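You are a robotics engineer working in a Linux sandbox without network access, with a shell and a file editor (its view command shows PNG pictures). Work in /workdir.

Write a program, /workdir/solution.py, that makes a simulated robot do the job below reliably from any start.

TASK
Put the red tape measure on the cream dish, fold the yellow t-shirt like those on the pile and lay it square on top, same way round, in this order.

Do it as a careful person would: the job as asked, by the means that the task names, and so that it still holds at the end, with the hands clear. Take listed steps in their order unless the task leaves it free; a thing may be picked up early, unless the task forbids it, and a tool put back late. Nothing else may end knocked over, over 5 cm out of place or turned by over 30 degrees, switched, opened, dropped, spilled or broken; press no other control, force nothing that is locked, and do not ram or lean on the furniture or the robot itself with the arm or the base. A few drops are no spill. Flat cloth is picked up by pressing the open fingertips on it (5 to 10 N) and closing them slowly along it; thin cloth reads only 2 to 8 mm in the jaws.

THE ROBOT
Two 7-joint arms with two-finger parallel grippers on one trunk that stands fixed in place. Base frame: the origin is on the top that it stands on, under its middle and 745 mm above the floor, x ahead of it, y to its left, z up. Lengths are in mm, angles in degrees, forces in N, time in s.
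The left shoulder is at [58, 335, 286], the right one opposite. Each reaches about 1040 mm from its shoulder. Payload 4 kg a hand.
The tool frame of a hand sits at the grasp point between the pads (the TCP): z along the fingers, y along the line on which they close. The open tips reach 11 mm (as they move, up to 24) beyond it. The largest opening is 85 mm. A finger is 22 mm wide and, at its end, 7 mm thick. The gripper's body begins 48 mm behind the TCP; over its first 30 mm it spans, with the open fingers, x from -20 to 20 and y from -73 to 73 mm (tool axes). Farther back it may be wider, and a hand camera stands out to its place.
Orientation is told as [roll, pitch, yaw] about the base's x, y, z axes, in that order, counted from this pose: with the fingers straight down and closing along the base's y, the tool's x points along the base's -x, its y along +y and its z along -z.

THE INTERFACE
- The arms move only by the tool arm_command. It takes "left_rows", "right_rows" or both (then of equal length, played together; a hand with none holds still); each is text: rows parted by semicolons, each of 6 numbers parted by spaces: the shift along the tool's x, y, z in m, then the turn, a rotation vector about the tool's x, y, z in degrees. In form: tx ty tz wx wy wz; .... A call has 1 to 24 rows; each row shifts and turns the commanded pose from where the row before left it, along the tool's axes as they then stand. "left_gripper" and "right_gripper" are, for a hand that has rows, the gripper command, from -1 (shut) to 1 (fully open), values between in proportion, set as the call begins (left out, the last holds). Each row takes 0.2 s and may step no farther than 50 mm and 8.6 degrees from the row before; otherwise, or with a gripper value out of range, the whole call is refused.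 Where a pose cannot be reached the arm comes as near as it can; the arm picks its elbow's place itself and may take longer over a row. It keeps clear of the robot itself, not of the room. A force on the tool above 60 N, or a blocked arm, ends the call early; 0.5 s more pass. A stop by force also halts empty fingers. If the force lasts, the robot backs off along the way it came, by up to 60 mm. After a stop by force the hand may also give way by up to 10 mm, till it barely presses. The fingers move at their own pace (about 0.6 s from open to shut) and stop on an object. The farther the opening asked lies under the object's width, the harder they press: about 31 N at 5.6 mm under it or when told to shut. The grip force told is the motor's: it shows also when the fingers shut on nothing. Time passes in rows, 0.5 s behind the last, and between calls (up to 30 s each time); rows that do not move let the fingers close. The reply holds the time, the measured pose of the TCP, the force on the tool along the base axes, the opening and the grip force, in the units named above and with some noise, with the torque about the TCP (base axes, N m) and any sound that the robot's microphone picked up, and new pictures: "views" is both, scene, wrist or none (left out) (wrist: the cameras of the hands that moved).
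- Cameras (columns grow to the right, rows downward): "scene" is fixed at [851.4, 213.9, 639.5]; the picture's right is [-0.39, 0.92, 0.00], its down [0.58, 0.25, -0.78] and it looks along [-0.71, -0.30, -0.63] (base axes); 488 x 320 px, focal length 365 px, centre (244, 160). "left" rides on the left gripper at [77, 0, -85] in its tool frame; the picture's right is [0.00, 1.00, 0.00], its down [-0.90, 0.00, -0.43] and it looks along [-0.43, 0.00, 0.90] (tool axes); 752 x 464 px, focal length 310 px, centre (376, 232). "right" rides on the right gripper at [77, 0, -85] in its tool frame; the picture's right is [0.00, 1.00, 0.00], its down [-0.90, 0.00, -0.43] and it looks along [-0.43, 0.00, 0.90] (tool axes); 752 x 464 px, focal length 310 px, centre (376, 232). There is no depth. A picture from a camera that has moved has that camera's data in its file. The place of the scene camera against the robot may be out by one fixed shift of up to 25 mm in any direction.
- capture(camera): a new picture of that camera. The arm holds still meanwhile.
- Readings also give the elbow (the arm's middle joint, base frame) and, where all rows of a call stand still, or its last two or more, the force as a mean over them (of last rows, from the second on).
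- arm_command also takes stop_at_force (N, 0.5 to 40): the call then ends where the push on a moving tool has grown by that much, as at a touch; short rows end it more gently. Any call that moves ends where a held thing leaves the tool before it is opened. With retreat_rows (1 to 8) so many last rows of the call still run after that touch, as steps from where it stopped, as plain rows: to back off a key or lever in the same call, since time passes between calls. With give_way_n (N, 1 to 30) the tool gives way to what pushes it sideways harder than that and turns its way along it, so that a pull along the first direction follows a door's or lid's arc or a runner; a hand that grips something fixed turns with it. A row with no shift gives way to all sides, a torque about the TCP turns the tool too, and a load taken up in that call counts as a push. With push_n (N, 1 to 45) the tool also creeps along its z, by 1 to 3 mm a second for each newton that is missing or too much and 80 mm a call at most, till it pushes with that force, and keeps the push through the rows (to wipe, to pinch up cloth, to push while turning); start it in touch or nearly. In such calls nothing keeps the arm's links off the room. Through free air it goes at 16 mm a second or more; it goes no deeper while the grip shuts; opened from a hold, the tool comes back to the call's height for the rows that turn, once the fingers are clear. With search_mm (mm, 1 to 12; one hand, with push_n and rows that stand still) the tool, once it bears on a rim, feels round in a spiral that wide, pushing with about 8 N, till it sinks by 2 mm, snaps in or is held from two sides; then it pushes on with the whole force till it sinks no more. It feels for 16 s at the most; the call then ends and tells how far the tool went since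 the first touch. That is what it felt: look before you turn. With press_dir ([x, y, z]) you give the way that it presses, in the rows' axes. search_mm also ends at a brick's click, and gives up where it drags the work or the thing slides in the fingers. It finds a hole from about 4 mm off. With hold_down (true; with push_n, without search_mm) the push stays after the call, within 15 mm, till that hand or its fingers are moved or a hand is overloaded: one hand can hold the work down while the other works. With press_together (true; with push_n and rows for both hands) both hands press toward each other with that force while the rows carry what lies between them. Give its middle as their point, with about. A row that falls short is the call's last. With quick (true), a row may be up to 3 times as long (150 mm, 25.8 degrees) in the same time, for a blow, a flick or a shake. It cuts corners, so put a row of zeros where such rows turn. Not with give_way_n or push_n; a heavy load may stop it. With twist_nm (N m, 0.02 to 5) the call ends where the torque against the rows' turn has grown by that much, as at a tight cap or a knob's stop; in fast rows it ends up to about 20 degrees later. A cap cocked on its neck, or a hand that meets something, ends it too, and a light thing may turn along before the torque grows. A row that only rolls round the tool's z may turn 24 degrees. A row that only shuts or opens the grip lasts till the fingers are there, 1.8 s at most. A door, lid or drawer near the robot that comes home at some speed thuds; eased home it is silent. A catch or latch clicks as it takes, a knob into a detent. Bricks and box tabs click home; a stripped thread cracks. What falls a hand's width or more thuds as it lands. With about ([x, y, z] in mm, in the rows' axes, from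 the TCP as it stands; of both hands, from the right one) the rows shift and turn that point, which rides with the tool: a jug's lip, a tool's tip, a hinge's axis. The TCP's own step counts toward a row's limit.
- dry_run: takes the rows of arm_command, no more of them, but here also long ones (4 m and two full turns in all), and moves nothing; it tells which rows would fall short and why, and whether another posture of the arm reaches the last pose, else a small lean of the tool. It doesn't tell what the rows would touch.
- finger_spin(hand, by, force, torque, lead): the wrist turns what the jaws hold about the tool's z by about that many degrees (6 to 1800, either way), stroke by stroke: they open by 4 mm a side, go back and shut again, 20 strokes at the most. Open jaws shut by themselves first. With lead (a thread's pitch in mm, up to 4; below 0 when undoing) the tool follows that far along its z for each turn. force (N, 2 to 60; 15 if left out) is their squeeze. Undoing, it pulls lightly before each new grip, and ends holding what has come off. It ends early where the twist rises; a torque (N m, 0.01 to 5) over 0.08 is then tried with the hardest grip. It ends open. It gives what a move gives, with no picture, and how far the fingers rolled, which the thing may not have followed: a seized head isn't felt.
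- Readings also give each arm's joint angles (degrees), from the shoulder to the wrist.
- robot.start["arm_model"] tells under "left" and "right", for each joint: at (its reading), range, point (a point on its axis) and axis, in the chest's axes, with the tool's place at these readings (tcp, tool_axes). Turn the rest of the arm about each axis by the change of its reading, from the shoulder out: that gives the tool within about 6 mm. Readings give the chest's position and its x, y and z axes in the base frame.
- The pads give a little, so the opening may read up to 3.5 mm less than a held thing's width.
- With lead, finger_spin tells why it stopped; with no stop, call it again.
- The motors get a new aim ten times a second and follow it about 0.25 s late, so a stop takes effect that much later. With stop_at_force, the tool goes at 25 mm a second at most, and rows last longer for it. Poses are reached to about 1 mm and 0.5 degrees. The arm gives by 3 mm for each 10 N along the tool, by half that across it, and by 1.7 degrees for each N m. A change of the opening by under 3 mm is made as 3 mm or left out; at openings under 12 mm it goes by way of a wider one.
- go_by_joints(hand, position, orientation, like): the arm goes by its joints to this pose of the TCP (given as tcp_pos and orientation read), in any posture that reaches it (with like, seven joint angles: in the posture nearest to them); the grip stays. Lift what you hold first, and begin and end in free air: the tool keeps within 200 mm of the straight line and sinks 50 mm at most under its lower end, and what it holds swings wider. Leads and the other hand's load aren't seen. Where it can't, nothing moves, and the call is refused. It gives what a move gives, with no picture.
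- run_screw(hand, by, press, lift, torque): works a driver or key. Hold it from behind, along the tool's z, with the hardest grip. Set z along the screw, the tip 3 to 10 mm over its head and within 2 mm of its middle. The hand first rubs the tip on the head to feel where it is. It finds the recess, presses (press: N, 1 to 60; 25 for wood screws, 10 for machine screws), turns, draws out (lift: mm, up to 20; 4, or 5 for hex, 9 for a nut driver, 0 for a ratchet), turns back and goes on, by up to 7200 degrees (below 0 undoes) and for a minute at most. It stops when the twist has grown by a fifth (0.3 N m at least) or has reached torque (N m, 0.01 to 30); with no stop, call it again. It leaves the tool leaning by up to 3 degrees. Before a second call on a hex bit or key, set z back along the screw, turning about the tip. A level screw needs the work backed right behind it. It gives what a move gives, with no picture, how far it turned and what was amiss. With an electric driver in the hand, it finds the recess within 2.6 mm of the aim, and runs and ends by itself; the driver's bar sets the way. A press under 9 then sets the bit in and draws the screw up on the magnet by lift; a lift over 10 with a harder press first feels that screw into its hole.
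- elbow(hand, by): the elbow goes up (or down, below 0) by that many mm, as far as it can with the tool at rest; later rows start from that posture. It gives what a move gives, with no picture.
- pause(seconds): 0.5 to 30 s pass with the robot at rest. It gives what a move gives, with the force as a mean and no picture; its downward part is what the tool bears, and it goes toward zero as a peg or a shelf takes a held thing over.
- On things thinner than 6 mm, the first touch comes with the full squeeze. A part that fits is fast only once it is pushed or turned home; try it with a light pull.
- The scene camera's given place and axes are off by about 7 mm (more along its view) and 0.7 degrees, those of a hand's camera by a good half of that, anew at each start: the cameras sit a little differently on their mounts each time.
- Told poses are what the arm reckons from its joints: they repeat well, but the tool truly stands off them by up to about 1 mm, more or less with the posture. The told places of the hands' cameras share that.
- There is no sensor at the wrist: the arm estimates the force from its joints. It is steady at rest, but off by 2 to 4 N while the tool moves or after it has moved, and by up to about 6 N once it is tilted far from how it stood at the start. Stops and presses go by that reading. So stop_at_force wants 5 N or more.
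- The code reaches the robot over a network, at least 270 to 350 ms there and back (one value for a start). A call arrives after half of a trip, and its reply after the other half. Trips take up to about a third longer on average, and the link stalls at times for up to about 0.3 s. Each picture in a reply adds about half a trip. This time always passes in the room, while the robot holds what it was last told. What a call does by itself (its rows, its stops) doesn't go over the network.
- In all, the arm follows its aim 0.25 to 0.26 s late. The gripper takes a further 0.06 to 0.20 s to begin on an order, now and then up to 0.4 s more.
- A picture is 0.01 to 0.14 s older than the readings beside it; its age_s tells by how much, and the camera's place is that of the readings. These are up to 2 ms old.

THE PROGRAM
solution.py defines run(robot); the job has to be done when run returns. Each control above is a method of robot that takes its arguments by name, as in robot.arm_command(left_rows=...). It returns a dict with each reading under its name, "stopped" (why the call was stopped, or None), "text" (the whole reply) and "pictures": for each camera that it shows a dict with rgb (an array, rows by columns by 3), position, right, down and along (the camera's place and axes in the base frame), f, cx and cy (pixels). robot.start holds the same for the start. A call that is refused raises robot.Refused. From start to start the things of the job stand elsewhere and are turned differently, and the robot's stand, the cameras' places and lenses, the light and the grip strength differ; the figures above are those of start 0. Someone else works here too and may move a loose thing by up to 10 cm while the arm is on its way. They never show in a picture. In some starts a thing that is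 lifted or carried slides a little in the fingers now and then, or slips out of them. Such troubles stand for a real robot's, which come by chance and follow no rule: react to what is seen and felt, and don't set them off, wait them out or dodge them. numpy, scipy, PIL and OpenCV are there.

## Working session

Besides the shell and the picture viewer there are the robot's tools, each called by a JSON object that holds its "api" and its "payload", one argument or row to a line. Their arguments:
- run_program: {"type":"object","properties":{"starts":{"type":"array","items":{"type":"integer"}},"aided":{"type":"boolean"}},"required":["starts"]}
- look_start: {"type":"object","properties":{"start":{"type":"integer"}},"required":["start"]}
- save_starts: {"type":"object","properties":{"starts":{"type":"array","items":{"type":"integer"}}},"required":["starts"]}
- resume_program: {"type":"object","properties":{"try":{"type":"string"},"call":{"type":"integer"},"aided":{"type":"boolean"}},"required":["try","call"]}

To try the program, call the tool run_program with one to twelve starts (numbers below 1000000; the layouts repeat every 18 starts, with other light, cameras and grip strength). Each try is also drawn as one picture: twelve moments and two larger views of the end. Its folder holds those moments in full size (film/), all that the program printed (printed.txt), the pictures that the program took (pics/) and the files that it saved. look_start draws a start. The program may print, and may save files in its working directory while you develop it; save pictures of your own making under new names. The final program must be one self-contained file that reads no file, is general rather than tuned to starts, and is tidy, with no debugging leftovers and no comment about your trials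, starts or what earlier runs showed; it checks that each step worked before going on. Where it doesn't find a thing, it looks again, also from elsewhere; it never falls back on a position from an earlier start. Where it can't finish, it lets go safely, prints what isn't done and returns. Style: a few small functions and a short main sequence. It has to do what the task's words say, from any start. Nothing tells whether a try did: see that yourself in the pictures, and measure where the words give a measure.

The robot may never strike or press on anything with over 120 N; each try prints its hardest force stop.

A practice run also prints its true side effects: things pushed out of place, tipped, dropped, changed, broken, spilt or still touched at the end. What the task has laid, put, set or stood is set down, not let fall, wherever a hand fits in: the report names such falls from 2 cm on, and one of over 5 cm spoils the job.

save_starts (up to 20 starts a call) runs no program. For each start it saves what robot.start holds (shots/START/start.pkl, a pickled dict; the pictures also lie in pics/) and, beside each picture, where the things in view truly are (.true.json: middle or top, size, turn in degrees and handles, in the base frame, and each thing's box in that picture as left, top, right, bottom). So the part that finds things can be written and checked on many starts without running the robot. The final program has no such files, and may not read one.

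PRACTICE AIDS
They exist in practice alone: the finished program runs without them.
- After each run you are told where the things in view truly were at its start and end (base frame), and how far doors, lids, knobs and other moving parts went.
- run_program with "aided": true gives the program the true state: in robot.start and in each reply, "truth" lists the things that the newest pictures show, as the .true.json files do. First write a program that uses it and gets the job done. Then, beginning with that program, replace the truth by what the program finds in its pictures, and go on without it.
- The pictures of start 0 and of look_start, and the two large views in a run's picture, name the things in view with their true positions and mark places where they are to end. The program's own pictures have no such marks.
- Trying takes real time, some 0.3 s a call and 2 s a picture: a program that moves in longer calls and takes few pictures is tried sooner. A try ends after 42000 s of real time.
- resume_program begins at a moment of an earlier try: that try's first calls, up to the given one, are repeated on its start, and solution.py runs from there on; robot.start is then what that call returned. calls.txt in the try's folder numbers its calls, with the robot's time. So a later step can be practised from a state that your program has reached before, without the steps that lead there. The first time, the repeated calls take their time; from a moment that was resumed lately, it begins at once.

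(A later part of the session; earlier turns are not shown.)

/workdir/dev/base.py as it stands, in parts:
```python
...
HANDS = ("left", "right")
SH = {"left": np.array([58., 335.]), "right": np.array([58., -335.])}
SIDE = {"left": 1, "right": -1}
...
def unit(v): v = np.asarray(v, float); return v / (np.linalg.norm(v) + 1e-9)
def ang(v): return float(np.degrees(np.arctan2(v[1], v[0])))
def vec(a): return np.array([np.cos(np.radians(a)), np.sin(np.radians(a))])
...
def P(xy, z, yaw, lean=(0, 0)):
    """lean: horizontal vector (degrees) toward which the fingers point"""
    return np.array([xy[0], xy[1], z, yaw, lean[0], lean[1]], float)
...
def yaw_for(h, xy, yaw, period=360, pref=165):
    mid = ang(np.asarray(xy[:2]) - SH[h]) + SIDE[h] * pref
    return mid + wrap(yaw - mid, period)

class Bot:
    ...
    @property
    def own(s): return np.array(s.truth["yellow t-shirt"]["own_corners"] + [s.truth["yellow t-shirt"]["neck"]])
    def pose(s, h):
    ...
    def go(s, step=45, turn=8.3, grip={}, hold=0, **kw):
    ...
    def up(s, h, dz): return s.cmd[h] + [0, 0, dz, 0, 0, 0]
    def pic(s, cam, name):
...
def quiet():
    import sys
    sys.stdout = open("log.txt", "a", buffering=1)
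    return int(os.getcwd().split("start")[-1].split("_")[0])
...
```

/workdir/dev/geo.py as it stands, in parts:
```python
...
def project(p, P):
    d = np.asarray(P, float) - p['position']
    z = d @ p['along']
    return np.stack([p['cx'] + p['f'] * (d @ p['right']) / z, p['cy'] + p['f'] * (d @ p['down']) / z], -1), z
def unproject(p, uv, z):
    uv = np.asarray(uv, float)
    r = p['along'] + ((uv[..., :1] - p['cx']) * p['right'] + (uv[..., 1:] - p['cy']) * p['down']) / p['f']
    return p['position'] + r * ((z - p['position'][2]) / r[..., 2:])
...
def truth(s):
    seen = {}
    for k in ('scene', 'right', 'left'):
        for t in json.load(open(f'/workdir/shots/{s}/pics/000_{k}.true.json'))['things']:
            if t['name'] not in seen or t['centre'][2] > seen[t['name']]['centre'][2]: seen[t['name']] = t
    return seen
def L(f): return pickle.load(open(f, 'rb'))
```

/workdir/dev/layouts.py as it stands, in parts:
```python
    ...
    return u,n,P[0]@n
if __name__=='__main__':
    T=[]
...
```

View /workdir/dev/v.png

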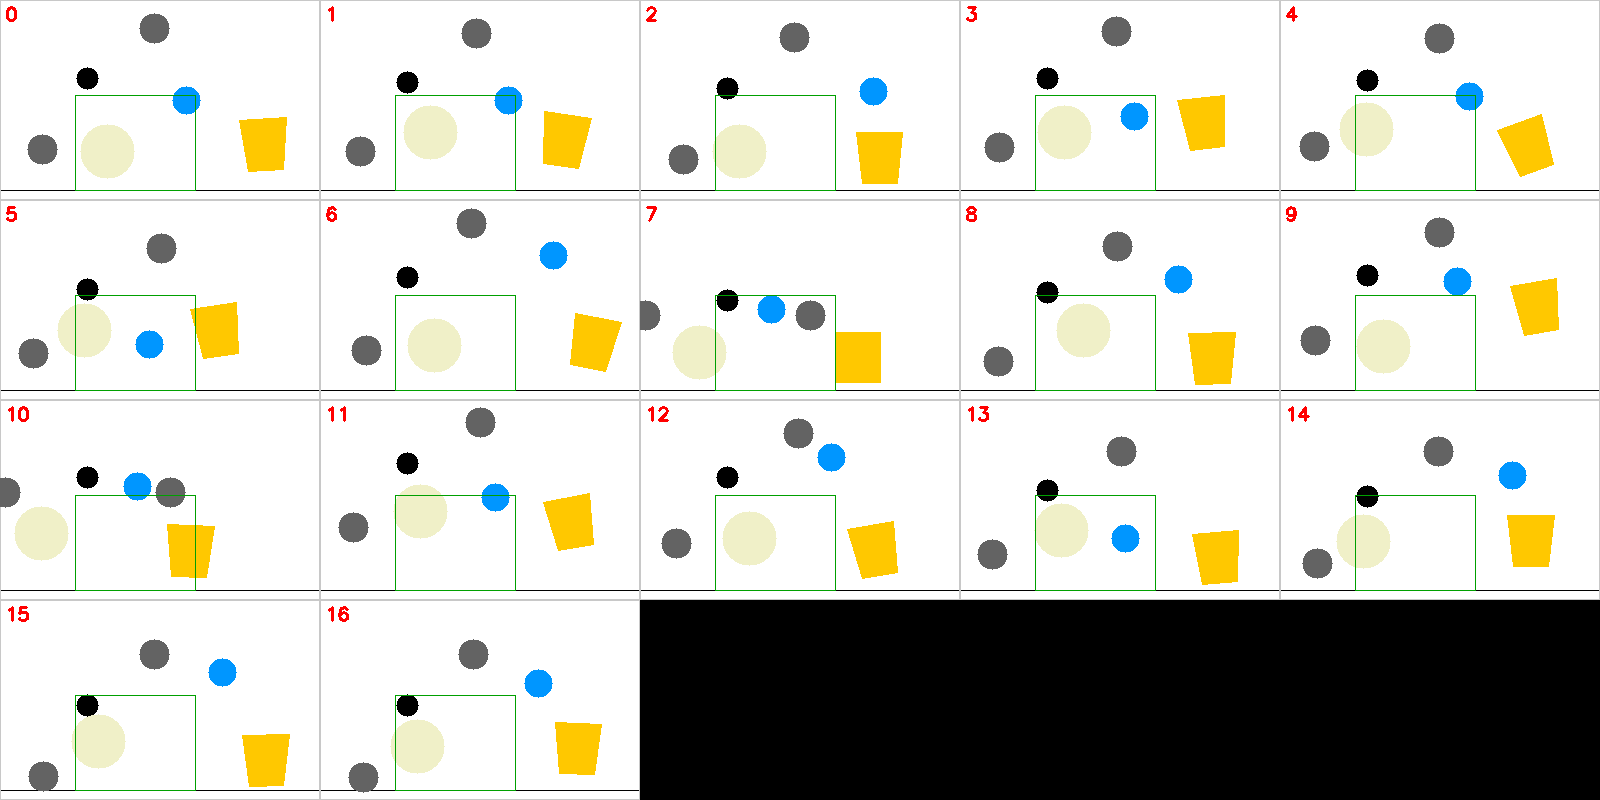

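```bash
cd /workdir
cat >> dev/base.py <<'E'

U, V = vec(40), vec(130)
def T(u, v): return u * U + (v - 451) * V
def invT(p): return np.round([np.dot(p[:2], U), np.dot(p[:2], V) + 451, *p[2:3]]).astype(int).tolist()
def pinch(b, tz, w=50, above=110, push=7, **pts):
    """pts: hand=(xy, closing direction[, lean])"""
    q = {h: P(a[0], tz + 28, yaw_for(h, a[0], a[1] + 90, 180), *a[2:]) for h, a in pts.items()}
    b.go(**{h: [v + [0, 0, above, 0, 0, 0], v] for h, v in q.items()}, grip={h: w for h in q})
    b.go(**{h: b.cmd[h] for h in q}, hold=2, push_n=push)
    b.go(grip={h: 0 for h in q}, hold=3, push_n=push)
E
cat > solution.py <<'E'
import sys; sys.path.insert(0, '/workdir/dev')
from base import *
def run(robot):
    s = quiet(); b = Bot(robot); k = s // 18
    tz = b.truth['cream dish']['foot_top_z'][0]
    o = b.own[:, :2]; c = np.array(b.truth['yellow t-shirt']['centre'][:2])
    d = unit(o[3] - c)
    H = T(130, 215); cam = T(440, 330); e = unit(H - cam)
    b.go(left=P(cam, 380, yaw_for('left', cam, ang(e)), 28 * e), right=P(o[3], 200, yaw_for('right', o[3], ang(d) + 90, 180)))
    pinch(b, tz, right=(o[3] + (22 if k < 3 else 10) * d, ang(d) + (90 if k == 3 else 0)))
    y = b.cmd['right'][3]
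    b.go(right=[b.up('right', 100), P(H, 495, y)])
    if k == 1:
        b.go(right=[b.up('right', -120), b.cmd['right']] * 4, step=140, quick=True)
    if k == 2:
        q = b.cmd['right']; dq = np.array([*(50 * V), 0, 0, 0, 0])
        b.go(right=[q + dq, q - dq] * 4 + [q], step=140, quick=True)
    for yy in (-60, -150, -240):
        b.go(right=P(H, 495, yy), turn=23, hold=2); b.pic('left', 'hang')
    b.go(right=[P(T(230, 215), 470, -150), P(T(230, 215), 440, -150), P(T(20, 215), 280, -150)], left=P(T(380, 260), 200, yaw_for('left', T(380, 260), ang(-U))))
    b.pic('left', 'tail')
E
```

```text
(no output)
```

{"api": "run_program", "payload": {
  "starts": [6,24,42,60],
  "aided": true
}}

```text
start 6: the program ran to its end; ended at 33 s after 14 calls; force stops 0; side effects: child tee is still touched; picture: runs/006_start6/film.png
truly, at the start (base frame, mm): red tape measure middle [431.0, 170.0, 7.0], turned -95.0 degrees; cream dish middle [391.0, 440.0, 8.0], turned 99.0 degrees; yellow t-shirt middle [258.0, -141.0, 22.0], its own corners (two of the hem, then the upper outer ends) [[256.0, -123.0, -2.0], [221.0, -179.0, -2.0], [199.0, -215.0, 2.0], [293.0, -49.0, -2.0]], the middle of its top edge [156.0, -195.0, -2.0], 24% lying open; folded yellow t-shirt middle [732.0, 282.0, 45.0]; folded yellow t-shirt middle [730.0, 288.0, 26.0]; folded yellow t-shirt middle [727.0, 280.0, 6.0]; shallow palm tray middle [528.0, 661.0, 19.0], turned 37.0 degrees
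truly, at the end (base frame, mm): red tape measure middle [431.0, 170.0, 7.0], turned -95.0 degrees; cream dish middle [391.0, 440.0, 8.0], turned 99.0 degrees; yellow t-shirt middle [243.0, -121.0, 69.0], its own corners (two of the hem, then the upper outer ends) [[235.0, -71.0, 17.0], [357.0, -58.0, -2.0], [314.0, -64.0, -2.0], [164.0, -162.0, 247.0]], the middle of its top edge [192.0, -176.0, 21.0], 24% lying open; folded yellow t-shirt middle [732.0, 282.0, 45.0]; folded yellow t-shirt middle [730.0, 288.0, 26.0]; folded yellow t-shirt middle [727.0, 280.0, 6.0]

start 24: the program ran to its end; ended at 36 s after 15 calls; force stops 0; side effects: child tee is still touched; picture: runs/006_start24/film.png
truly, at the start (base frame, mm): red tape measure middle [431.0, 170.0, 7.0], turned -95.0 degrees; cream dish middle [391.0, 440.0, 8.0], turned 99.0 degrees; yellow t-shirt middle [258.0, -141.0, 22.0], its own corners (two of the hem, then the upper outer ends) [[256.0, -123.0, -2.0], [221.0, -179.0, -2.0], [199.0, -215.0, 2.0], [293.0, -49.0, -2.0]], the middle of its top edge [156.0, -195.0, -2.0], 24% lying open; shallow palm tray middle [528.0, 661.0, 19.0], turned 37.0 degrees; folded yellow t-shirt middle [732.0, 282.0, 45.0]; folded yellow t-shirt middle [730.0, 288.0, 26.0]; folded yellow t-shirt middle [727.0, 280.0, 6.0]
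truly, at the end (base frame, mm): red tape measure middle [431.0, 170.0, 7.0], turned -95.0 degrees; cream dish middle [391.0, 440.0, 8.0], turned 99.0 degrees; yellow t-shirt middle [223.0, -114.0, 70.0], its own corners (two of the hem, then the upper outer ends) [[254.0, -73.0, 16.0], [349.0, -63.0, -2.0], [314.0, -60.0, -2.0], [165.0, -168.0, 248.0]], the middle of its top edge [181.0, -186.0, 25.0], 25% lying open; folded yellow t-shirt middle [732.0, 282.0, 45.0]

start 42: the program ran to its end; ended at 36 s after 15 calls; force stops 0; side effects: child tee is still touched; picture: runs/006_start42/film.png
truly, at the start (base frame, mm): red tape measure middle [431.0, 170.0, 7.0], turned -95.0 degrees; cream dish middle [391.0, 440.0, 8.0], turned 99.0 degrees; yellow t-shirt middle [258.0, -141.0, 22.0], its own corners (two of the hem, then the upper outer ends) [[256.0, -123.0, -2.0], [221.0, -179.0, -2.0], [199.0, -215.0, 2.0], [293.0, -49.0, -2.0]], the middle of its top edge [156.0, -195.0, -2.0], 24% lying open; folded yellow t-shirt middle [732.0, 282.0, 45.0]; folded yellow t-shirt middle [730.0, 288.0, 26.0]; folded yellow t-shirt middle [727.0, 280.0, 6.0]; shallow palm tray middle [528.0, 661.0, 19.0], turned 37.0 degrees
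truly, at the end (base frame, mm): red tape measure middle [431.0, 170.0, 7.0], turned -95.0 degrees; cream dish middle [391.0, 440.0, 8.0], turned 99.0 degrees; yellow t-shirt middle [232.0, -110.0, 69.0], its own corners (two of the hem, then the upper outer ends) [[282.0, -97.0, 24.0], [331.0, -61.0, -2.0], [299.0, -68.0, -2.0], [169.0, -167.0, 249.0]], the middle of its top edge [193.0, -177.0, 23.0], 24% lying open

start 60: the program ran to its end; ended at 38 s after 14 calls; force stops 0; side effects: child tee is still touched; picture: runs/006_start60/film.png
truly, at the start (base frame, mm): red tape measure middle [431.0, 170.0, 7.0], turned -95.0 degrees; cream dish middle [391.0, 440.0, 8.0], turned 99.0 degrees; yellow t-shirt middle [258.0, -141.0, 22.0], its own corners (two of the hem, then the upper outer ends) [[256.0, -123.0, -2.0], [221.0, -179.0, -2.0], [199.0, -215.0, 2.0], [293.0, -49.0, -2.0]], the middle of its top edge [156.0, -195.0, -2.0], 24% lying open
truly, at the end (base frame, mm): red tape measure middle [431.0, 170.0, 7.0], turned -95.0 degrees; cream dish middle [391.0, 440.0, 8.0], turned 99.0 degrees; yellow t-shirt middle [202.0, -149.0, 82.0], its own corners (two of the hem, then the upper outer ends) [[188.0, -92.0, 21.0], [371.0, -89.0, 8.0], [256.0, -81.0, -2.0], [161.0, -172.0, 251.0]], the middle of its top edge [167.0, -128.0, 53.0], 24% lying open; folded yellow t-shirt middle [732.0, 282.0, 45.0]
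```

```bash
cd /workdir; cat > dev/lg.sh <<'E'
sed -E 's/hand out of reach, approached as far as the arm can//g; s/\(1 is at the shoulder\)//g; s/, /,/g; s/ +/ /g' "$@" | cut -c1-240
E
chmod +x dev/lg.sh; dev/lg.sh runs/006_start24/log.txt; for s in 6 42 60; do echo $s; grep -E "pic|w=[0-9]\." runs/006_start$s/log.txt | dev/lg.sh | awk 'NR==1 || /pic/'; done; python3 - <<'E'
import pickle,cv2,numpy as np,glob
R=[]
for s in (6,24,42,60):
    f=sorted(glob.glob(f'runs/006_start{s}/p0*.pkl'))
    I=[pickle.load(open(x,'rb'))['rgb'][::-1,::-1] for x in f]
    R.append(np.hstack([i[:400,226:526] for i in I[:3]]+[I[3][64:,126:626]]))
cv2.imwrite('dev/v.png',np.vstack(R)[...,::-1])
E
```

```text
[ 4 6.5] go l: [416,190,380,240,-14,-24] z=379.9 F=[1.7,-0.7,-0.4] w=85.2 r: [292,-48,199,-201,0,0] z=199.2 F=[1.7,-1.3,-1.4] w=85.2 
[ 8 8.3] go r: [301,-28,24,-201,0,0] z=24.2 F=[-0.2,-0.3,2.4] w=50.4 
[ 22 9.8] go r: [301,-28,22,-201,0,0] z=22.2 F=[-0.1,-0.2,5.4] w=50.4 
[ 54 12.3] go r: [301,-28,25,-201,0,0] z=24.9 F=[-0.7,-1.4,6.9] w=4.0 
[ 90 15.6] go r: [251,-98,492,-201,0,0] z=492.5 F=[-0.9,0.3,-1.4] w=4.0 
[ 132 19.9] go r: [252,-98,494,-201,0,0] z=493.7 F=[0.1,-1.1,-0.7] w=4.0 
[ 169 23.7] go r: [252,-98,492,-60,0,0] z=492.1 F=[-0.6,0.0,-1.2] w=3.6 
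 pic 1 hang [[187,-55,196],[283,-77,36],[288,-104,39],[252,-101,464],[270,-151,244]] 0.12 488.0
[ 197 26.9] go r: [252,-97,492,-150,0,0] z=492.3 F=[-0.8,-0.2,-1.7] w=3.6 
 pic 2 hang [[301,-35,196],[270,-129,36],[244,-135,39],[249,-97,464],[199,-117,243]] 0.12 488.0
[ 226 30.2] go r: [252,-98,492,-240,0,0] z=492.2 F=[-0.9,-1.1,-0.9] w=3.6 
 pic 3 hang [[311,-152,195],[225,-113,35],[219,-87,37],[252,-96,464],[227,-46,242]] 0.12 487.0
[ 270 35.3] go l: [414,97,200,220,0,0] z=200.3 F=[2.1,0.2,-0.9] w=85.2 r: [167,-169,277,-150,0,0] z=276.7 F=[-2.1,-0.3,-1.3] w=3.6 
 pic 4 tail [[254,-73,16],[349,-63,-2],[314,-60,-2],[165,-168,248],[181,-185,25]] 0.25 272.0
6
[ 49 13.2] go r: [301,-28,25,-201,0,0] z=25.2 F=[0.9,0.0,7.0] w=4.5 
 pic 1 hang [[186,-41,199],[272,-70,34],[284,-94,24],[248,-103,461],[269,-158,241]] 0.13 491.0
 pic 2 hang [[328,-42,200],[275,-118,34],[252,-125,24],[247,-94,463],[195,-119,240]] 0.13 491.0
 pic 3 hang [[308,-173,199],[233,-122,34],[226,-99,23],[257,-96,463],[230,-44,239]] 0.13 490.0
 pic 4 tail [[235,-71,17],[357,-58,-2],[314,-64,-2],[163,-162,247],[192,-176,21]] 0.24 274.0
42
[ 59 12.8] go r: [301,-29,25,-201,0,0] z=25.0 F=[0.4,1.2,5.4] w=4.0 
 pic 1 hang [[211,-26,193],[277,-86,25],[287,-105,22],[251,-98,465],[258,-149,240]] 0.12 491.0
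 pic 2 hang [[327,-61,193],[258,-120,25],[240,-131,22],[253,-97,465],[201,-113,239]] 0.12 491.0
 pic 3 hang [[276,-177,193],[231,-100,25],[222,-81,21],[254,-99,465],[241,-44,239]] 0.11 491.0
 pic 4 tail [[281,-97,24],[331,-61,-2],[299,-68,-2],[169,-167,249],[193,-177,23]] 0.24 276.0
60
[ 84 19.2] go r: [296,-39,22,-111,0,0] z=22.1 F=[-1.3,-1.9,7.1] w=7.2 
 pic 1 hang [[186,-91,231],[332,-72,71],[289,-182,58],[258,-105,467],[217,-114,269]] 0.12 499.0
 pic 2 hang [[248,-29,229],[309,-150,69],[181,-146,55],[245,-101,467],[232,-65,265]] 0.13 499.0
 pic 3 hang [[323,-93,228],[198,-149,68],[208,-24,53],[249,-89,466],[287,-74,264]] 0.12 499.0
 pic 4 tail [[188,-92,21],[371,-89,8],[256,-81,-2],[161,-172,251],[167,-128,53]] 0.24 284.0
```

View /workdir/dev/v.png

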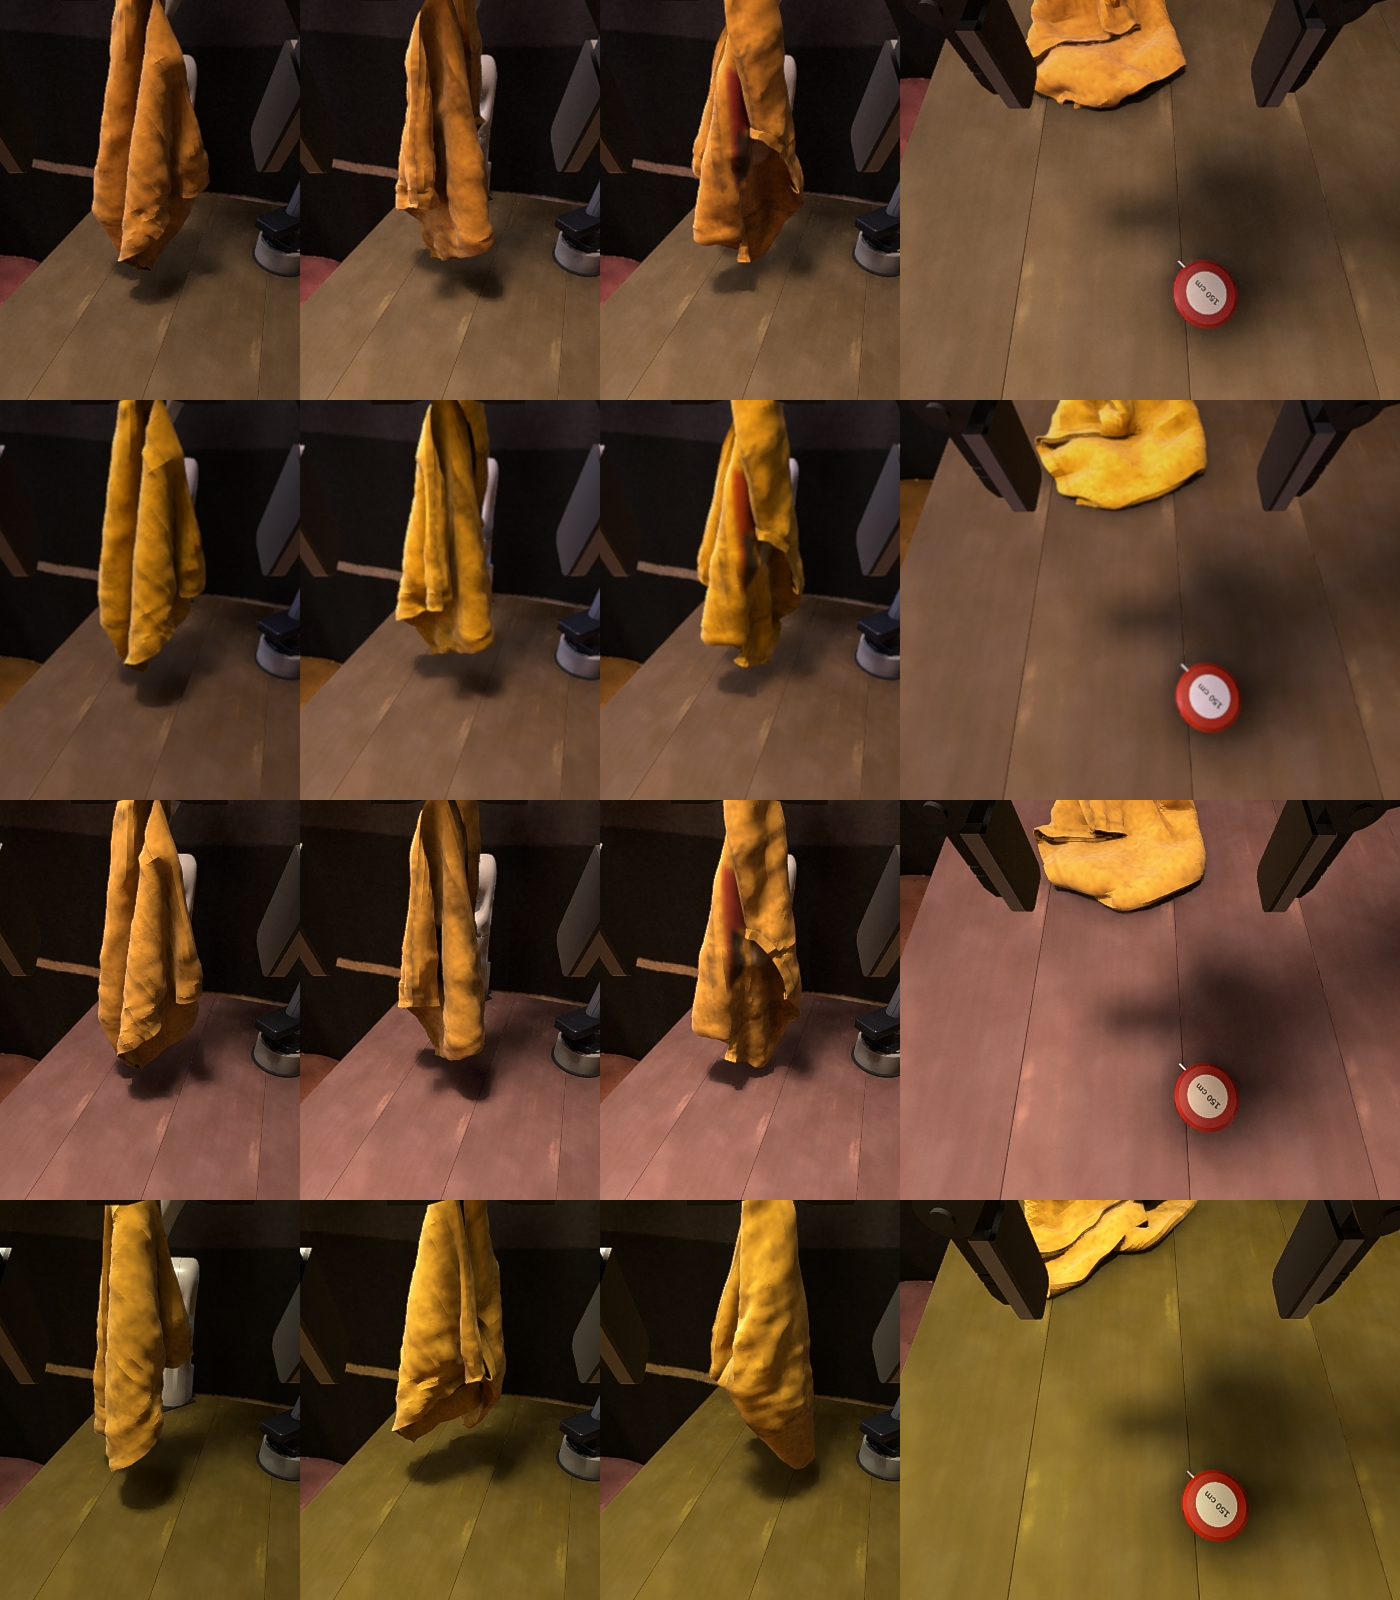

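```bash
cd /workdir; cat >> dev/base.py <<'E'

def lean_for(h, xy, z=25):
    r = np.asarray(xy[:2]) - SH[h]; d = np.linalg.norm(r)
    for a in sorted(np.arange(-50, 62, 2), key=abs):
        wr, wz = d - 310 * np.sin(np.radians(a)), z + 310 * np.cos(np.radians(a)) - 286
        D = np.hypot(wr, wz)
        if not 256 < D < 715 or wr < 150: continue
        el = np.degrees(np.arctan2(wz, wr) - np.arccos((314.4**2 + D**2 - 420.8**2) / (2 * 314.4 * D)))
        if el + 90 - a < 112: return a * r / d
    return 0 * r
def Q(h, xy, z, yaw, period=360):
    return P(xy, z, yaw_for(h, xy, yaw, period), lean_for(h, xy, z))
def pinch(b, tz, w=50, above=90, push=7, **pts):
    """pts: hand=(xy, closing direction)"""
    q = {h: Q(h, a[0], tz + 27, a[1] + 90, 180) for h, a in pts.items()}
    b.go(**{h: [v + [0, 0, above, 0, 0, 0], v] for h, v in q.items()}, grip={h: w for h in q})
    b.go(**{h: b.cmd[h] for h in q}, hold=2, push_n=push)
    b.go(grip={h: 0 for h in q}, hold=3, push_n=push)
def tape_away(b, tz):
    t = np.array(b.truth['red tape measure']['centre']); d = np.array(b.truth['cream dish']['centre']); y = b.truth['red tape measure']['yaw']
    b.go(left=[Q('left', t, 120, y, 180), Q('left', t, tz + 26, y, 180)]); b.go(grip={'left': 40}, hold=2)
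    y = b.cmd['left'][3]
    b.go(left=[b.up('left', 80), P(d, 110, y), P(d, tz + 33, y)]); b.go(grip={'left': 70}, hold=1); b.go(left=b.up('left', 150), grip={'left': 85})
def pair(b, m, u, half, z, turn=True):
    out = {}
    for h in HANDS:
        xy = m + SIDE[h] * half * u
        out[h] = P(xy, z, b.cmd[h][3], lean_for(h, xy, z))
        if turn: out[h][3] = yaw_for(h, xy, ang(u), 180)
    return out
def stretch(b, m, u, half0, half1, z, turn=True):
    b.go(**{h: [b.up(h, max(0, min(150, z - b.cmd[h][2]))), q] for h, q in pair(b, m, u, half0, z, turn).items()})
    b.go(**pair(b, m, u, half1, z, False), step=5, stop_at_force=5)
    half = np.linalg.norm((b.cmd['left'] - b.cmd['right'])[:2]) / 2
    print('half', half)
    return half - 4
def lay(b, m, u, d, half, hang, tz, drag=90, step=35):
    """end with hands' middle at m, moving along d"""
    path = [pair(b, m - d * s, u, half, tz + z, False) for s, z in ((hang + drag, hang + 50), (hang - 10, hang - 50), (40, 45), (0, 30))]
    b.go(**{h: [p[h] for p in path] for h in HANDS}, step=step)
def release(b, hands=HANDS, w=45, dz=100):
    b.go(grip={h: w for h in hands}, hold=1)
    b.go(**{h: b.up(h, dz) for h in hands})
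def look(b, h, c, name, z=380, yaw=None, back=90):
    yaw = yaw_for(h, c, ang(SH[h] - c) if yaw is None else yaw)
    xy = c - back * vec(yaw)
    b.go(**{h: P(xy, z, yaw, lean_for(h, xy, z))}, grip={h: 85})
    return b.pic(h, name)
def park(b, h): b.go(**{h: P((330, SIDE[h] * 400), 350, SIDE[h] * 170)})
E
cat > solution.py <<'E'
import sys; sys.path.insert(0, '/workdir/dev')
from base import *
def run(robot):
    s = quiet(); b = Bot(robot); k = s // 18
    tz = b.truth['cream dish']['foot_top_z'][0]
    tape_away(b, tz)
    ctr = lambda: np.array(b.truth['yellow t-shirt']['centre'][:2])
    o = b.own[:, :2]; d = unit(o[3] - ctr())
    pinch(b, tz, right=(o[3] + 22 * d, ang(d)))
    M = T(240, 320)
    def corner(i, close=None, inset=12):
        o = b.own[i, :2]; d = unit(ctr() - o)
        return (o + inset * d, ang(d) if close is None else close)
    yaw = [-150, -150, -60, -240, -300, -100][k]
    b.go(right=[b.up('right', 100), P(T(130, 215), 495, b.cmd['right'][3])])
    b.go(right=P(T(130, 215), 495, yaw), turn=23)
    path = [(T(400, 215), 480), (T(330, 215), 420), (T(20, 215), 200)]
    b.go(right=[P(xy, z, yaw, lean_for('right', xy, z)) for xy, z in path])
    look(b, 'left', T(280, 215), 'tail', z=280, yaw=220)
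    side = k in (3, 5) and b.own[0, 2] < tz + 12
    pinch(b, tz, left=corner(0 if side else 1 if k < 2 else 1 + int(b.own[2, :2] @ U > b.own[1, :2] @ U), inset=5))
    half = stretch(b, T(240, 100), U, 110 if side else 190, 260, 380)
    b.pic('scene', 'taut')
    lay(b, M, U, V, half, 300, tz)
    release(b, ['left']); look(b, 'left', T(260, 200), 'laid', yaw=220)
    if not side:
        pinch(b, tz, left=corner(2, None if k != 1 else 40))
        half = stretch(b, T(240, 100), U, 190, 260, 380)
        b.pic('scene', 'taut')
        lay(b, M, U, V, half, 290, tz)
        release(b)
    else: release(b, ['right'])
    park(b, 'right'); look(b, 'left', T(240, 220), 'laid', yaw=130)
    pinch(b, tz, **dict(zip(('right', 'left'), sorted([corner(0, 130, 18), corner(1, 130, 18)], key=lambda a: a[0] @ U))))
    half = stretch(b, T(240, 100), U, 100, 170, 420)
    b.pic('scene', 'taut')
    lay(b, T(240, 400), U, V, half, 350, tz)
    release(b); park(b, 'right'); look(b, 'left', T(240, 220), 'laid', yaw=130)
E
```

```text
(no output)
```

{"api": "run_program", "payload": {
  "starts": [6,24,42,60,78,96],
  "aided": true
}}

```text
start 6: the program ran to its end; ended at 101 s after 53 calls; force stops 0; side effects: none; picture: runs/007_start6/film.png
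truly, at the start (base frame, mm): red tape measure middle [431.0, 170.0, 7.0], turned -95.0 degrees; cream dish middle [391.0, 440.0, 8.0], turned 99.0 degrees; yellow t-shirt middle [258.0, -141.0, 22.0], its own corners (two of the hem, then the upper outer ends) [[256.0, -123.0, -2.0], [221.0, -179.0, -2.0], [199.0, -215.0, 2.0], [293.0, -49.0, -2.0]], the middle of its top edge [156.0, -195.0, -2.0], 24% lying open; folded yellow t-shirt middle [732.0, 282.0, 45.0]; folded yellow t-shirt middle [730.0, 288.0, 26.0]; folded yellow t-shirt middle [727.0, 280.0, 6.0]; shallow palm tray middle [528.0, 661.0, 19.0], turned 37.0 degrees
truly, at the end (base frame, mm): red tape measure middle [389.0, 440.0, 12.0], turned -95.0 degrees; cream dish middle [391.0, 440.0, 8.0], turned 99.0 degrees; yellow t-shirt middle [225.0, -252.0, 21.0], its own corners (two of the hem, then the upper outer ends) [[260.0, -191.0, 16.0], [306.0, -138.0, 9.0], [246.0, -157.0, -2.0], [115.0, -314.0, -2.0]], the middle of its top edge [219.0, -305.0, -2.0], 25% lying open

start 24: the program ran to its end; ended at 143 s after 50 calls; force stops 0; side effects: none; picture: runs/007_start24/film.png
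truly, at the start (base frame, mm): red tape measure middle [431.0, 170.0, 7.0], turned -95.0 degrees; cream dish middle [391.0, 440.0, 8.0], turned 99.0 degrees; yellow t-shirt middle [258.0, -141.0, 22.0], its own corners (two of the hem, then the upper outer ends) [[256.0, -123.0, -2.0], [221.0, -179.0, -2.0], [199.0, -215.0, 2.0], [293.0, -49.0, -2.0]], the middle of its top edge [156.0, -195.0, -2.0], 24% lying open; shallow palm tray middle [528.0, 661.0, 19.0], turned 37.0 degrees; folded yellow t-shirt middle [732.0, 282.0, 45.0]; folded yellow t-shirt middle [730.0, 288.0, 26.0]; folded yellow t-shirt middle [727.0, 280.0, 6.0]
truly, at the end (base frame, mm): red tape measure middle [391.0, 441.0, 12.0], turned -95.0 degrees; cream dish middle [391.0, 440.0, 8.0], turned 99.0 degrees; yellow t-shirt middle [334.0, -36.0, 0.0], its own corners (two of the hem, then the upper outer ends) [[96.0, 11.0, 11.0], [343.0, 217.0, 10.0], [548.0, -24.0, 21.0], [315.0, -216.0, 14.0]], the middle of its top edge [458.0, -187.0, 0.0], 87% lying open

start 42: the program ran to its end; ended at 141 s after 50 calls; force stops 0; side effects: none; picture: runs/007_start42/film.png
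truly, at the start (base frame, mm): red tape measure middle [431.0, 170.0, 7.0], turned -95.0 degrees; cream dish middle [391.0, 440.0, 8.0], turned 99.0 degrees; yellow t-shirt middle [258.0, -141.0, 22.0], its own corners (two of the hem, then the upper outer ends) [[256.0, -123.0, -2.0], [221.0, -179.0, -2.0], [199.0, -215.0, 2.0], [293.0, -49.0, -2.0]], the middle of its top edge [156.0, -195.0, -2.0], 24% lying open; folded yellow t-shirt middle [732.0, 282.0, 45.0]; folded yellow t-shirt middle [730.0, 288.0, 26.0]; folded yellow t-shirt middle [727.0, 280.0, 6.0]; shallow palm tray middle [528.0, 661.0, 19.0], turned 37.0 degrees
truly, at the end (base frame, mm): red tape measure middle [392.0, 442.0, 12.0], turned -102.0 degrees; cream dish middle [391.0, 440.0, 8.0], turned 99.0 degrees; yellow t-shirt middle [328.0, -28.0, 0.0], its own corners (two of the hem, then the upper outer ends) [[102.0, 15.0, 7.0], [350.0, 214.0, 13.0], [575.0, 21.0, 8.0], [222.0, -248.0, -2.0]], the middle of its top edge [452.0, -180.0, -2.0], 89% lying open

start 60: the program ran to its end; ended at 84 s after 47 calls; force stops 0; side effects: none; picture: runs/007_start60/film.png
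truly, at the start (base frame, mm): red tape measure middle [431.0, 170.0, 7.0], turned -95.0 degrees; cream dish middle [391.0, 440.0, 8.0], turned 99.0 degrees; yellow t-shirt middle [258.0, -141.0, 22.0], its own corners (two of the hem, then the upper outer ends) [[256.0, -123.0, -2.0], [221.0, -179.0, -2.0], [199.0, -215.0, 2.0], [293.0, -49.0, -2.0]], the middle of its top edge [156.0, -195.0, -2.0], 24% lying open
truly, at the end (base frame, mm): red tape measure middle [390.0, 440.0, 12.0], turned -95.0 degrees; cream dish middle [391.0, 440.0, 8.0], turned 99.0 degrees; yellow t-shirt middle [218.0, -196.0, 23.0], its own corners (two of the hem, then the upper outer ends) [[211.0, -302.0, 1.0], [249.0, -95.0, -2.0], [254.0, -57.0, 0.0], [193.0, -126.0, 13.0]], the middle of its top edge [153.0, -163.0, 13.0], 26% lying open

start 78: the program ran to its end; ended at 137 s after 50 calls; force stops 0; side effects: none; picture: runs/007_start78/film.png
truly, at the start (base frame, mm): red tape measure middle [431.0, 170.0, 7.0], turned -95.0 degrees; cream dish middle [391.0, 440.0, 8.0], turned 99.0 degrees; yellow t-shirt middle [258.0, -141.0, 22.0], its own corners (two of the hem, then the upper outer ends) [[256.0, -123.0, -2.0], [221.0, -179.0, -2.0], [199.0, -215.0, 2.0], [293.0, -49.0, -2.0]], the middle of its top edge [156.0, -195.0, -2.0], 24% lying open; shallow palm tray middle [528.0, 661.0, 19.0], turned 37.0 degrees
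truly, at the end (base frame, mm): red tape measure middle [390.0, 440.0, 12.0], turned -96.0 degrees; cream dish middle [391.0, 440.0, 8.0], turned 99.0 degrees; yellow t-shirt middle [329.0, -29.0, 0.0], its own corners (two of the hem, then the upper outer ends) [[69.0, 19.0, 13.0], [290.0, 221.0, 16.0], [568.0, 55.0, 6.0], [227.0, -265.0, 7.0]], the middle of its top edge [463.0, -175.0, -2.0], 96% lying open

start 96: the program ran to its end; ended at 146 s after 50 calls; force stops 0; side effects: none; picture: runs/007_start96/film.png
truly, at the start (base frame, mm): red tape measure middle [431.0, 170.0, 7.0], turned -95.0 degrees; cream dish middle [391.0, 440.0, 8.0], turned 99.0 degrees; yellow t-shirt middle [258.0, -141.0, 22.0], its own corners (two of the hem, then the upper outer ends) [[256.0, -123.0, -2.0], [221.0, -179.0, -2.0], [199.0, -215.0, 2.0], [293.0, -49.0, -2.0]], the middle of its top edge [156.0, -195.0, -2.0], 24% lying open; folded yellow t-shirt middle [732.0, 282.0, 45.0]; folded yellow t-shirt middle [730.0, 288.0, 26.0]; folded yellow t-shirt middle [727.0, 280.0, 6.0]; shallow palm tray middle [528.0, 661.0, 19.0], turned 37.0 degrees
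truly, at the end (base frame, mm): red tape measure middle [391.0, 440.0, 12.0], turned -96.0 degrees; cream dish middle [391.0, 440.0, 8.0], turned 99.0 degrees; yellow t-shirt middle [343.0, -28.0, 0.0], its own corners (two of the hem, then the upper outer ends) [[84.0, 46.0, 13.0], [330.0, 237.0, 15.0], [552.0, -12.0, 19.0], [228.0, -253.0, 4.0]], the middle of its top edge [474.0, -175.0, -2.0], 96% lying open
```

```bash
cd /workdir; cat > dev/ov.py <<'E'
# ov.py run pattern [res]: ortho views in layout-6 table frame, one row per start, truth corners marked
import sys, glob, re; sys.path.insert(0,'/workdir/dev')
from geo import *
from base import U,V,T
def view(p,res=2.0,box=(-100,560,-60,480),dz=2,marks=True):
    z=p['truth']['cream dish']['foot_top_z'][0]+dz
    u,v=np.meshgrid(np.arange(box[0],box[1],res),np.arange(box[3],box[2],-res))
    X=u[...,None]*U+(v[...,None]-451)*V
    uv,d=project(p,np.dstack([X,np.full(u.shape,z)])); uv[d<10]=-9; uv=uv.astype(np.float32)-.5
    im=cv2.remap(p['rgb'],uv[...,0],uv[...,1],cv2.INTER_CUBIC)
    t=p['truth'].get('yellow t-shirt')
    if t and marks:
        for i,c in enumerate(t['own_corners']+[t['neck']]):
            c=unproject(p,project(p,c)[0],z)[:2]
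            q=(int((c@U-box[0])/res),int((box[3]-c@V-451)/res))
            cv2.circle(im,q,2,(0,80,255),-1); cv2.putText(im,str(i),(q[0]+3,q[1]-3),0,0.4,(0,255,255),1)
    return im
if __name__=='__main__':
    res=float(sys.argv[3]) if len(sys.argv)>3 else 2.0
    box=eval(sys.argv[4]) if len(sys.argv)>4 else (-100,560,-60,480)
    R=[]
    for d in sorted(glob.glob(f'/workdir/runs/{sys.argv[1]}*'),key=lambda d:[int(x) for x in re.findall(r'\d+',d)]):
        I=[]
        for f in sorted(glob.glob(d+'/'+sys.argv[2])):
            im=view(L(f),res,box); cv2.putText(im,d.split('/')[-1]+' '+f.split('/')[-1][:-4],(3,12),0,0.4,(0,255,0),1); I.append(im)
        if I: R.append(np.hstack(I))
    W=max(r.shape[1] for r in R); R=[np.pad(r,((0,0),(0,W-r.shape[1]),(0,0))) for r in R]
    n=max(1,1700//W)
    while len(R)%n and len(R)>n: R.append(R[0]*0)
    cv2.imwrite('/workdir/dev/v.png',np.vstack([np.hstack(R[i:i+n]) for i in range(0,len(R),n)])[...,::-1])
E
python3 dev/ov.py 007 'p*_l.pkl' 2.2; dev/lg.sh runs/007_start96/log.txt | sed -E 's/ z=[-0-9.]+//g' | tail -n +9; for s in 6 24 42 60 78; do echo $s; grep -E "half|row.*short" runs/007_start$s/log.txt | dev/lg.sh | sed -E 's/ z=[-0-9.]+ F=[^ ]*//g'| head -4; done
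```

```text
[ 103 32.3] go r: [250,-98,492,-201,0,0] F=[0.1,-0.2,-1.7] w=3.6 
[ 132 35.0] go r: [250,-98,492,-100,0,0] F=[0.3,-0.9,-1.3] w=3.2 
[ 188 39.8] go r: [167,-168,197,-100,0,0] F=[0.7,0.8,0.0] w=3.2 
[ 236 44.1] go l: [434,57,279,220,0,0] F=[1.1,0.3,-0.2] w=85.2 
 pic 1 tail [[279,16,18],[462,29,13],[430,16,-2],[162,-166,164],[275,-120,-1]] 0.31 196.0
[ 282 48.4] go l: [457,26,24,123,0,0] F=[-0.1,0.5,2.3] w=50.4 
[ 300 50.0] go l: [457,26,23,123,0,0] F=[1.4,0.5,6.5] w=50.4 
[ 335 52.3] go l: [456,24,26,123,0,0] F=[-0.1,-0.3,7.2] w=2.8 
[ 397 56.5] go l: [556,9,377,220,1,-1] F=[0.3,0.1,0.5] w=2.8 r: [264,-237,378,-140,0,0] F=[0.7,0.1,-0.3] w=3.2 
[ 431 59.4] go l: [584,32,377,219,3,-2] F=[-3.0,-0.4,0.4] w=2.8 r: [235,-262,378,-140,0,1] F=[3.3,3.1,-0.7] w=3.2 stopped in row 10 (right hand): the force on the tool changed by as much as was asked; the
half 228.06679942508075
 pic 2 taut [[404,-61,243],[585,33,370],[571,34,341],[233,-252,345],[411,-147,255]] 0.2 380.0
[ 519 66.6] go l: [442,198,27,220,1,0] F=[-2.1,-1.8,4.7] w=2.8 r: [95,-92,28,-140,0,-2] F=[4.0,2.1,2.0] w=3.2 
[ 551 68.7] go l: [442,198,27,220,1,0] F=[-0.5,-0.5,2.1] w=44.8 
[ 574 70.3] go l: [441,198,125,220,1,0] F=[-1.2,1.2,-0.2] w=44.8 
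[ 608 72.5] go l: [431,33,378,220,1,0] F=[0.2,2.2,0.8] w=84.8 
 pic 3 laid [[223,2,40],[97,-162,11],[392,-90,13],[96,-82,-3],[300,-62,-2]] 0.3 73.0
[ 684 77.8] go l: [386,-88,21,81,1,1] F=[1.2,2.2,2.6] w=50.0 
[ 703 79.2] go l: [386,-87,21,81,1,1] F=[0.4,2.0,6.6] w=50.4 
[ 782 85.7] go l: [387,-88,23,82,1,0] F=[-0.1,1.2,6.3] w=4.0 
[ 837 90.9] go l: [554,8,378,220,2,-1] F=[0.2,-0.6,0.7] w=4.0 r: [264,-238,380,-140,0,0] F=[0.2,0.6,-0.5] w=3.2 
[ 869 94.1] go l: [590,37,377,220,4,-2] F=[-1.7,0.0,-0.1] w=4.0 r: [228,-268,380,-140,0,0] F=[3.4,1.8,-0.7] w=3.2 stopped in row 11 (right hand): the force on the tool changed by as much as was asked; the
half 236.60918198582235
 pic 4 taut [[272,-223,92],[485,-10,94],[587,35,368],[228,-255,352],[403,-131,274]] 0.15 379.0
[ 949 101.6] go l: [447,205,27,220,0,0] F=[-1.4,-1.4,1.9] w=4.0 r: [88,-97,28,-140,-1,-2] F=[4.7,2.0,3.8] w=3.2 
[ 974 104.2] go l: [447,205,27,220,0,0] F=[0.4,1.5,0.0] w=45.2 r: [88,-96,29,-140,0,-2] F=[1.4,0.4,0.3] w=44.8 
[ 983 105.8] go l: [446,205,127,220,0,0] F=[0.8,1.8,0.0] w=45.2 r: [88,-97,126,-140,0,-2] F=[0.6,-0.5,0.5] w=44.8 
[ 985 109.7] go r: [328,-400,350,-170,0,0] F=[-0.2,0.6,-0.5] w=44.8 
[ 987 112.8] go l: [390,-91,379,130,0,0] F=[-0.5,2.5,0.5] w=85.2 
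 pic 5 laid [[303,-274,-2],[517,-31,5],[377,172,2],[87,-101,1],[288,-41,3]] 0.64 32.0
[ 992 117.2] go l: [500,-29,23,40,0,0] F=[-0.2,1.5,1.5] w=50.0 r: [296,-258,22,-140,-1,-1] F=[0.5,0.2,0.7] w=50.8 
[ 999 118.6] go l: [500,-29,19,40,0,0] F=[0.6,2.2,2.4] w=50.0 r: [296,-259,20,-140,-1,0] F=[0.6,-0.8,4.8] w=50.8 
[ 1015 120.9] go r: [296,-259,23,-140,0,-1] F=[-0.4,0.4,6.3] w=3.6 l: [500,-29,22,40,0,0] F=[-1.3,3.5,7.7] w=2.8 
[ 1040 124.7] go l: [487,-51,416,40,3,-3] F=[-0.1,2.4,1.3] w=2.8 r: [333,-181,418,-140,0,0] F=[0.5,-0.7,-0.5] w=3.6 
[ 1065 128.6] go l: [540,-6,415,40,5,-3] F=[-2.6,-0.4,0.2] w=2.8 r: [280,-225,418,-140,0,0] F=[2.7,1.2,-0.1] w=3.6 
half 170.0
 pic 6 taut [[279,-227,396],[546,-4,402],[568,-28,67],[300,-249,80],[412,-104,-1]] 0.13 412.0
[ 1111 134.9] go l: [343,221,26,40,0,0] F=[-0.9,-0.9,1.5] w=2.8 r: [90,9,26,-140,0,0] F=[1.6,0.5,0.7] w=4.0 
[ 1121 136.6] go l: [343,222,24,40,0,0] F=[1.1,0.7,1.8] w=45.2 r: [90,9,27,-141,0,0] F=[-0.1,0.3,-0.3] w=45.2 
[ 1128 138.2] go l: [344,222,125,40,0,0] F=[0.5,1.3,0.0] w=45.2 r: [90,8,126,-140,0,0] F=[-0.2,-0.7,-0.5] w=45.2 
[ 1130 141.5] go r: [329,-403,348,-170,0,0] F=[0.4,-0.3,0.0] w=45.2 
[ 1132 144.7] go l: [391,-92,376,130,0,0] F=[-0.2,2.2,-0.3] w=85.2 
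 pic 7 laid [[84,46,13],[330,237,15],[552,-12,19],[228,-253,4],[474,-175,-2]] 0.96 23.0
6
[ 289 41.2] go l: [450,35,68,125,0,0] w=50.4 left : row 14 (row 14: joint 1 at its end ; short by 44.0 mm and 0.0 degrees)
[ 369 46.9] go l: [466,34,229,141,1,-1] w=0.0 r: [191,-185,355,-148,0,0] w=3.5 left : row 7 (row 7: joint 1 at its end ; short by 18.0 mm and 8.0 degrees)
[ 426 51.4] go l: [508,41,272,141,2,-2] w=0.0 r: [199,-217,363,-148,0,0] w=3.5 left : row 4 (row 4: joint 1 at its end ; short by 4.0 mm and 0.0 degrees)
half 201.38287538914525
24
half 238.1917557347441
half 230.7880467008636
half 170.0
42
half 217.1687419957117
half 219.9035299853097
half 165.4523874110011
60
[ 235 38.7] go l: [410,30,256,211,0,0] w=50.4 left : row 2 (row 2: joint 1 at its end ; short by 32.0 mm and 7.0 degrees)
[ 353 50.2] go l: [484,45,335,202,2,-2] w=0.0 r: [186,-222,341,-235,0,0] w=4.0 left : row 4 (row 4: joint 1 at its end ; short by 6.0 mm and 0.0 degrees)
half 199.95415099467178
[ 406 55.8] go l: [476,60,407,203,3,-2] w=45.5 left : row 3 (row 3: joint 1 at its end ; short by 21.0 mm and 1.0 degrees)
78
half 217.65629441851667
half 217.4579729510969
half 165.92978183557042
```

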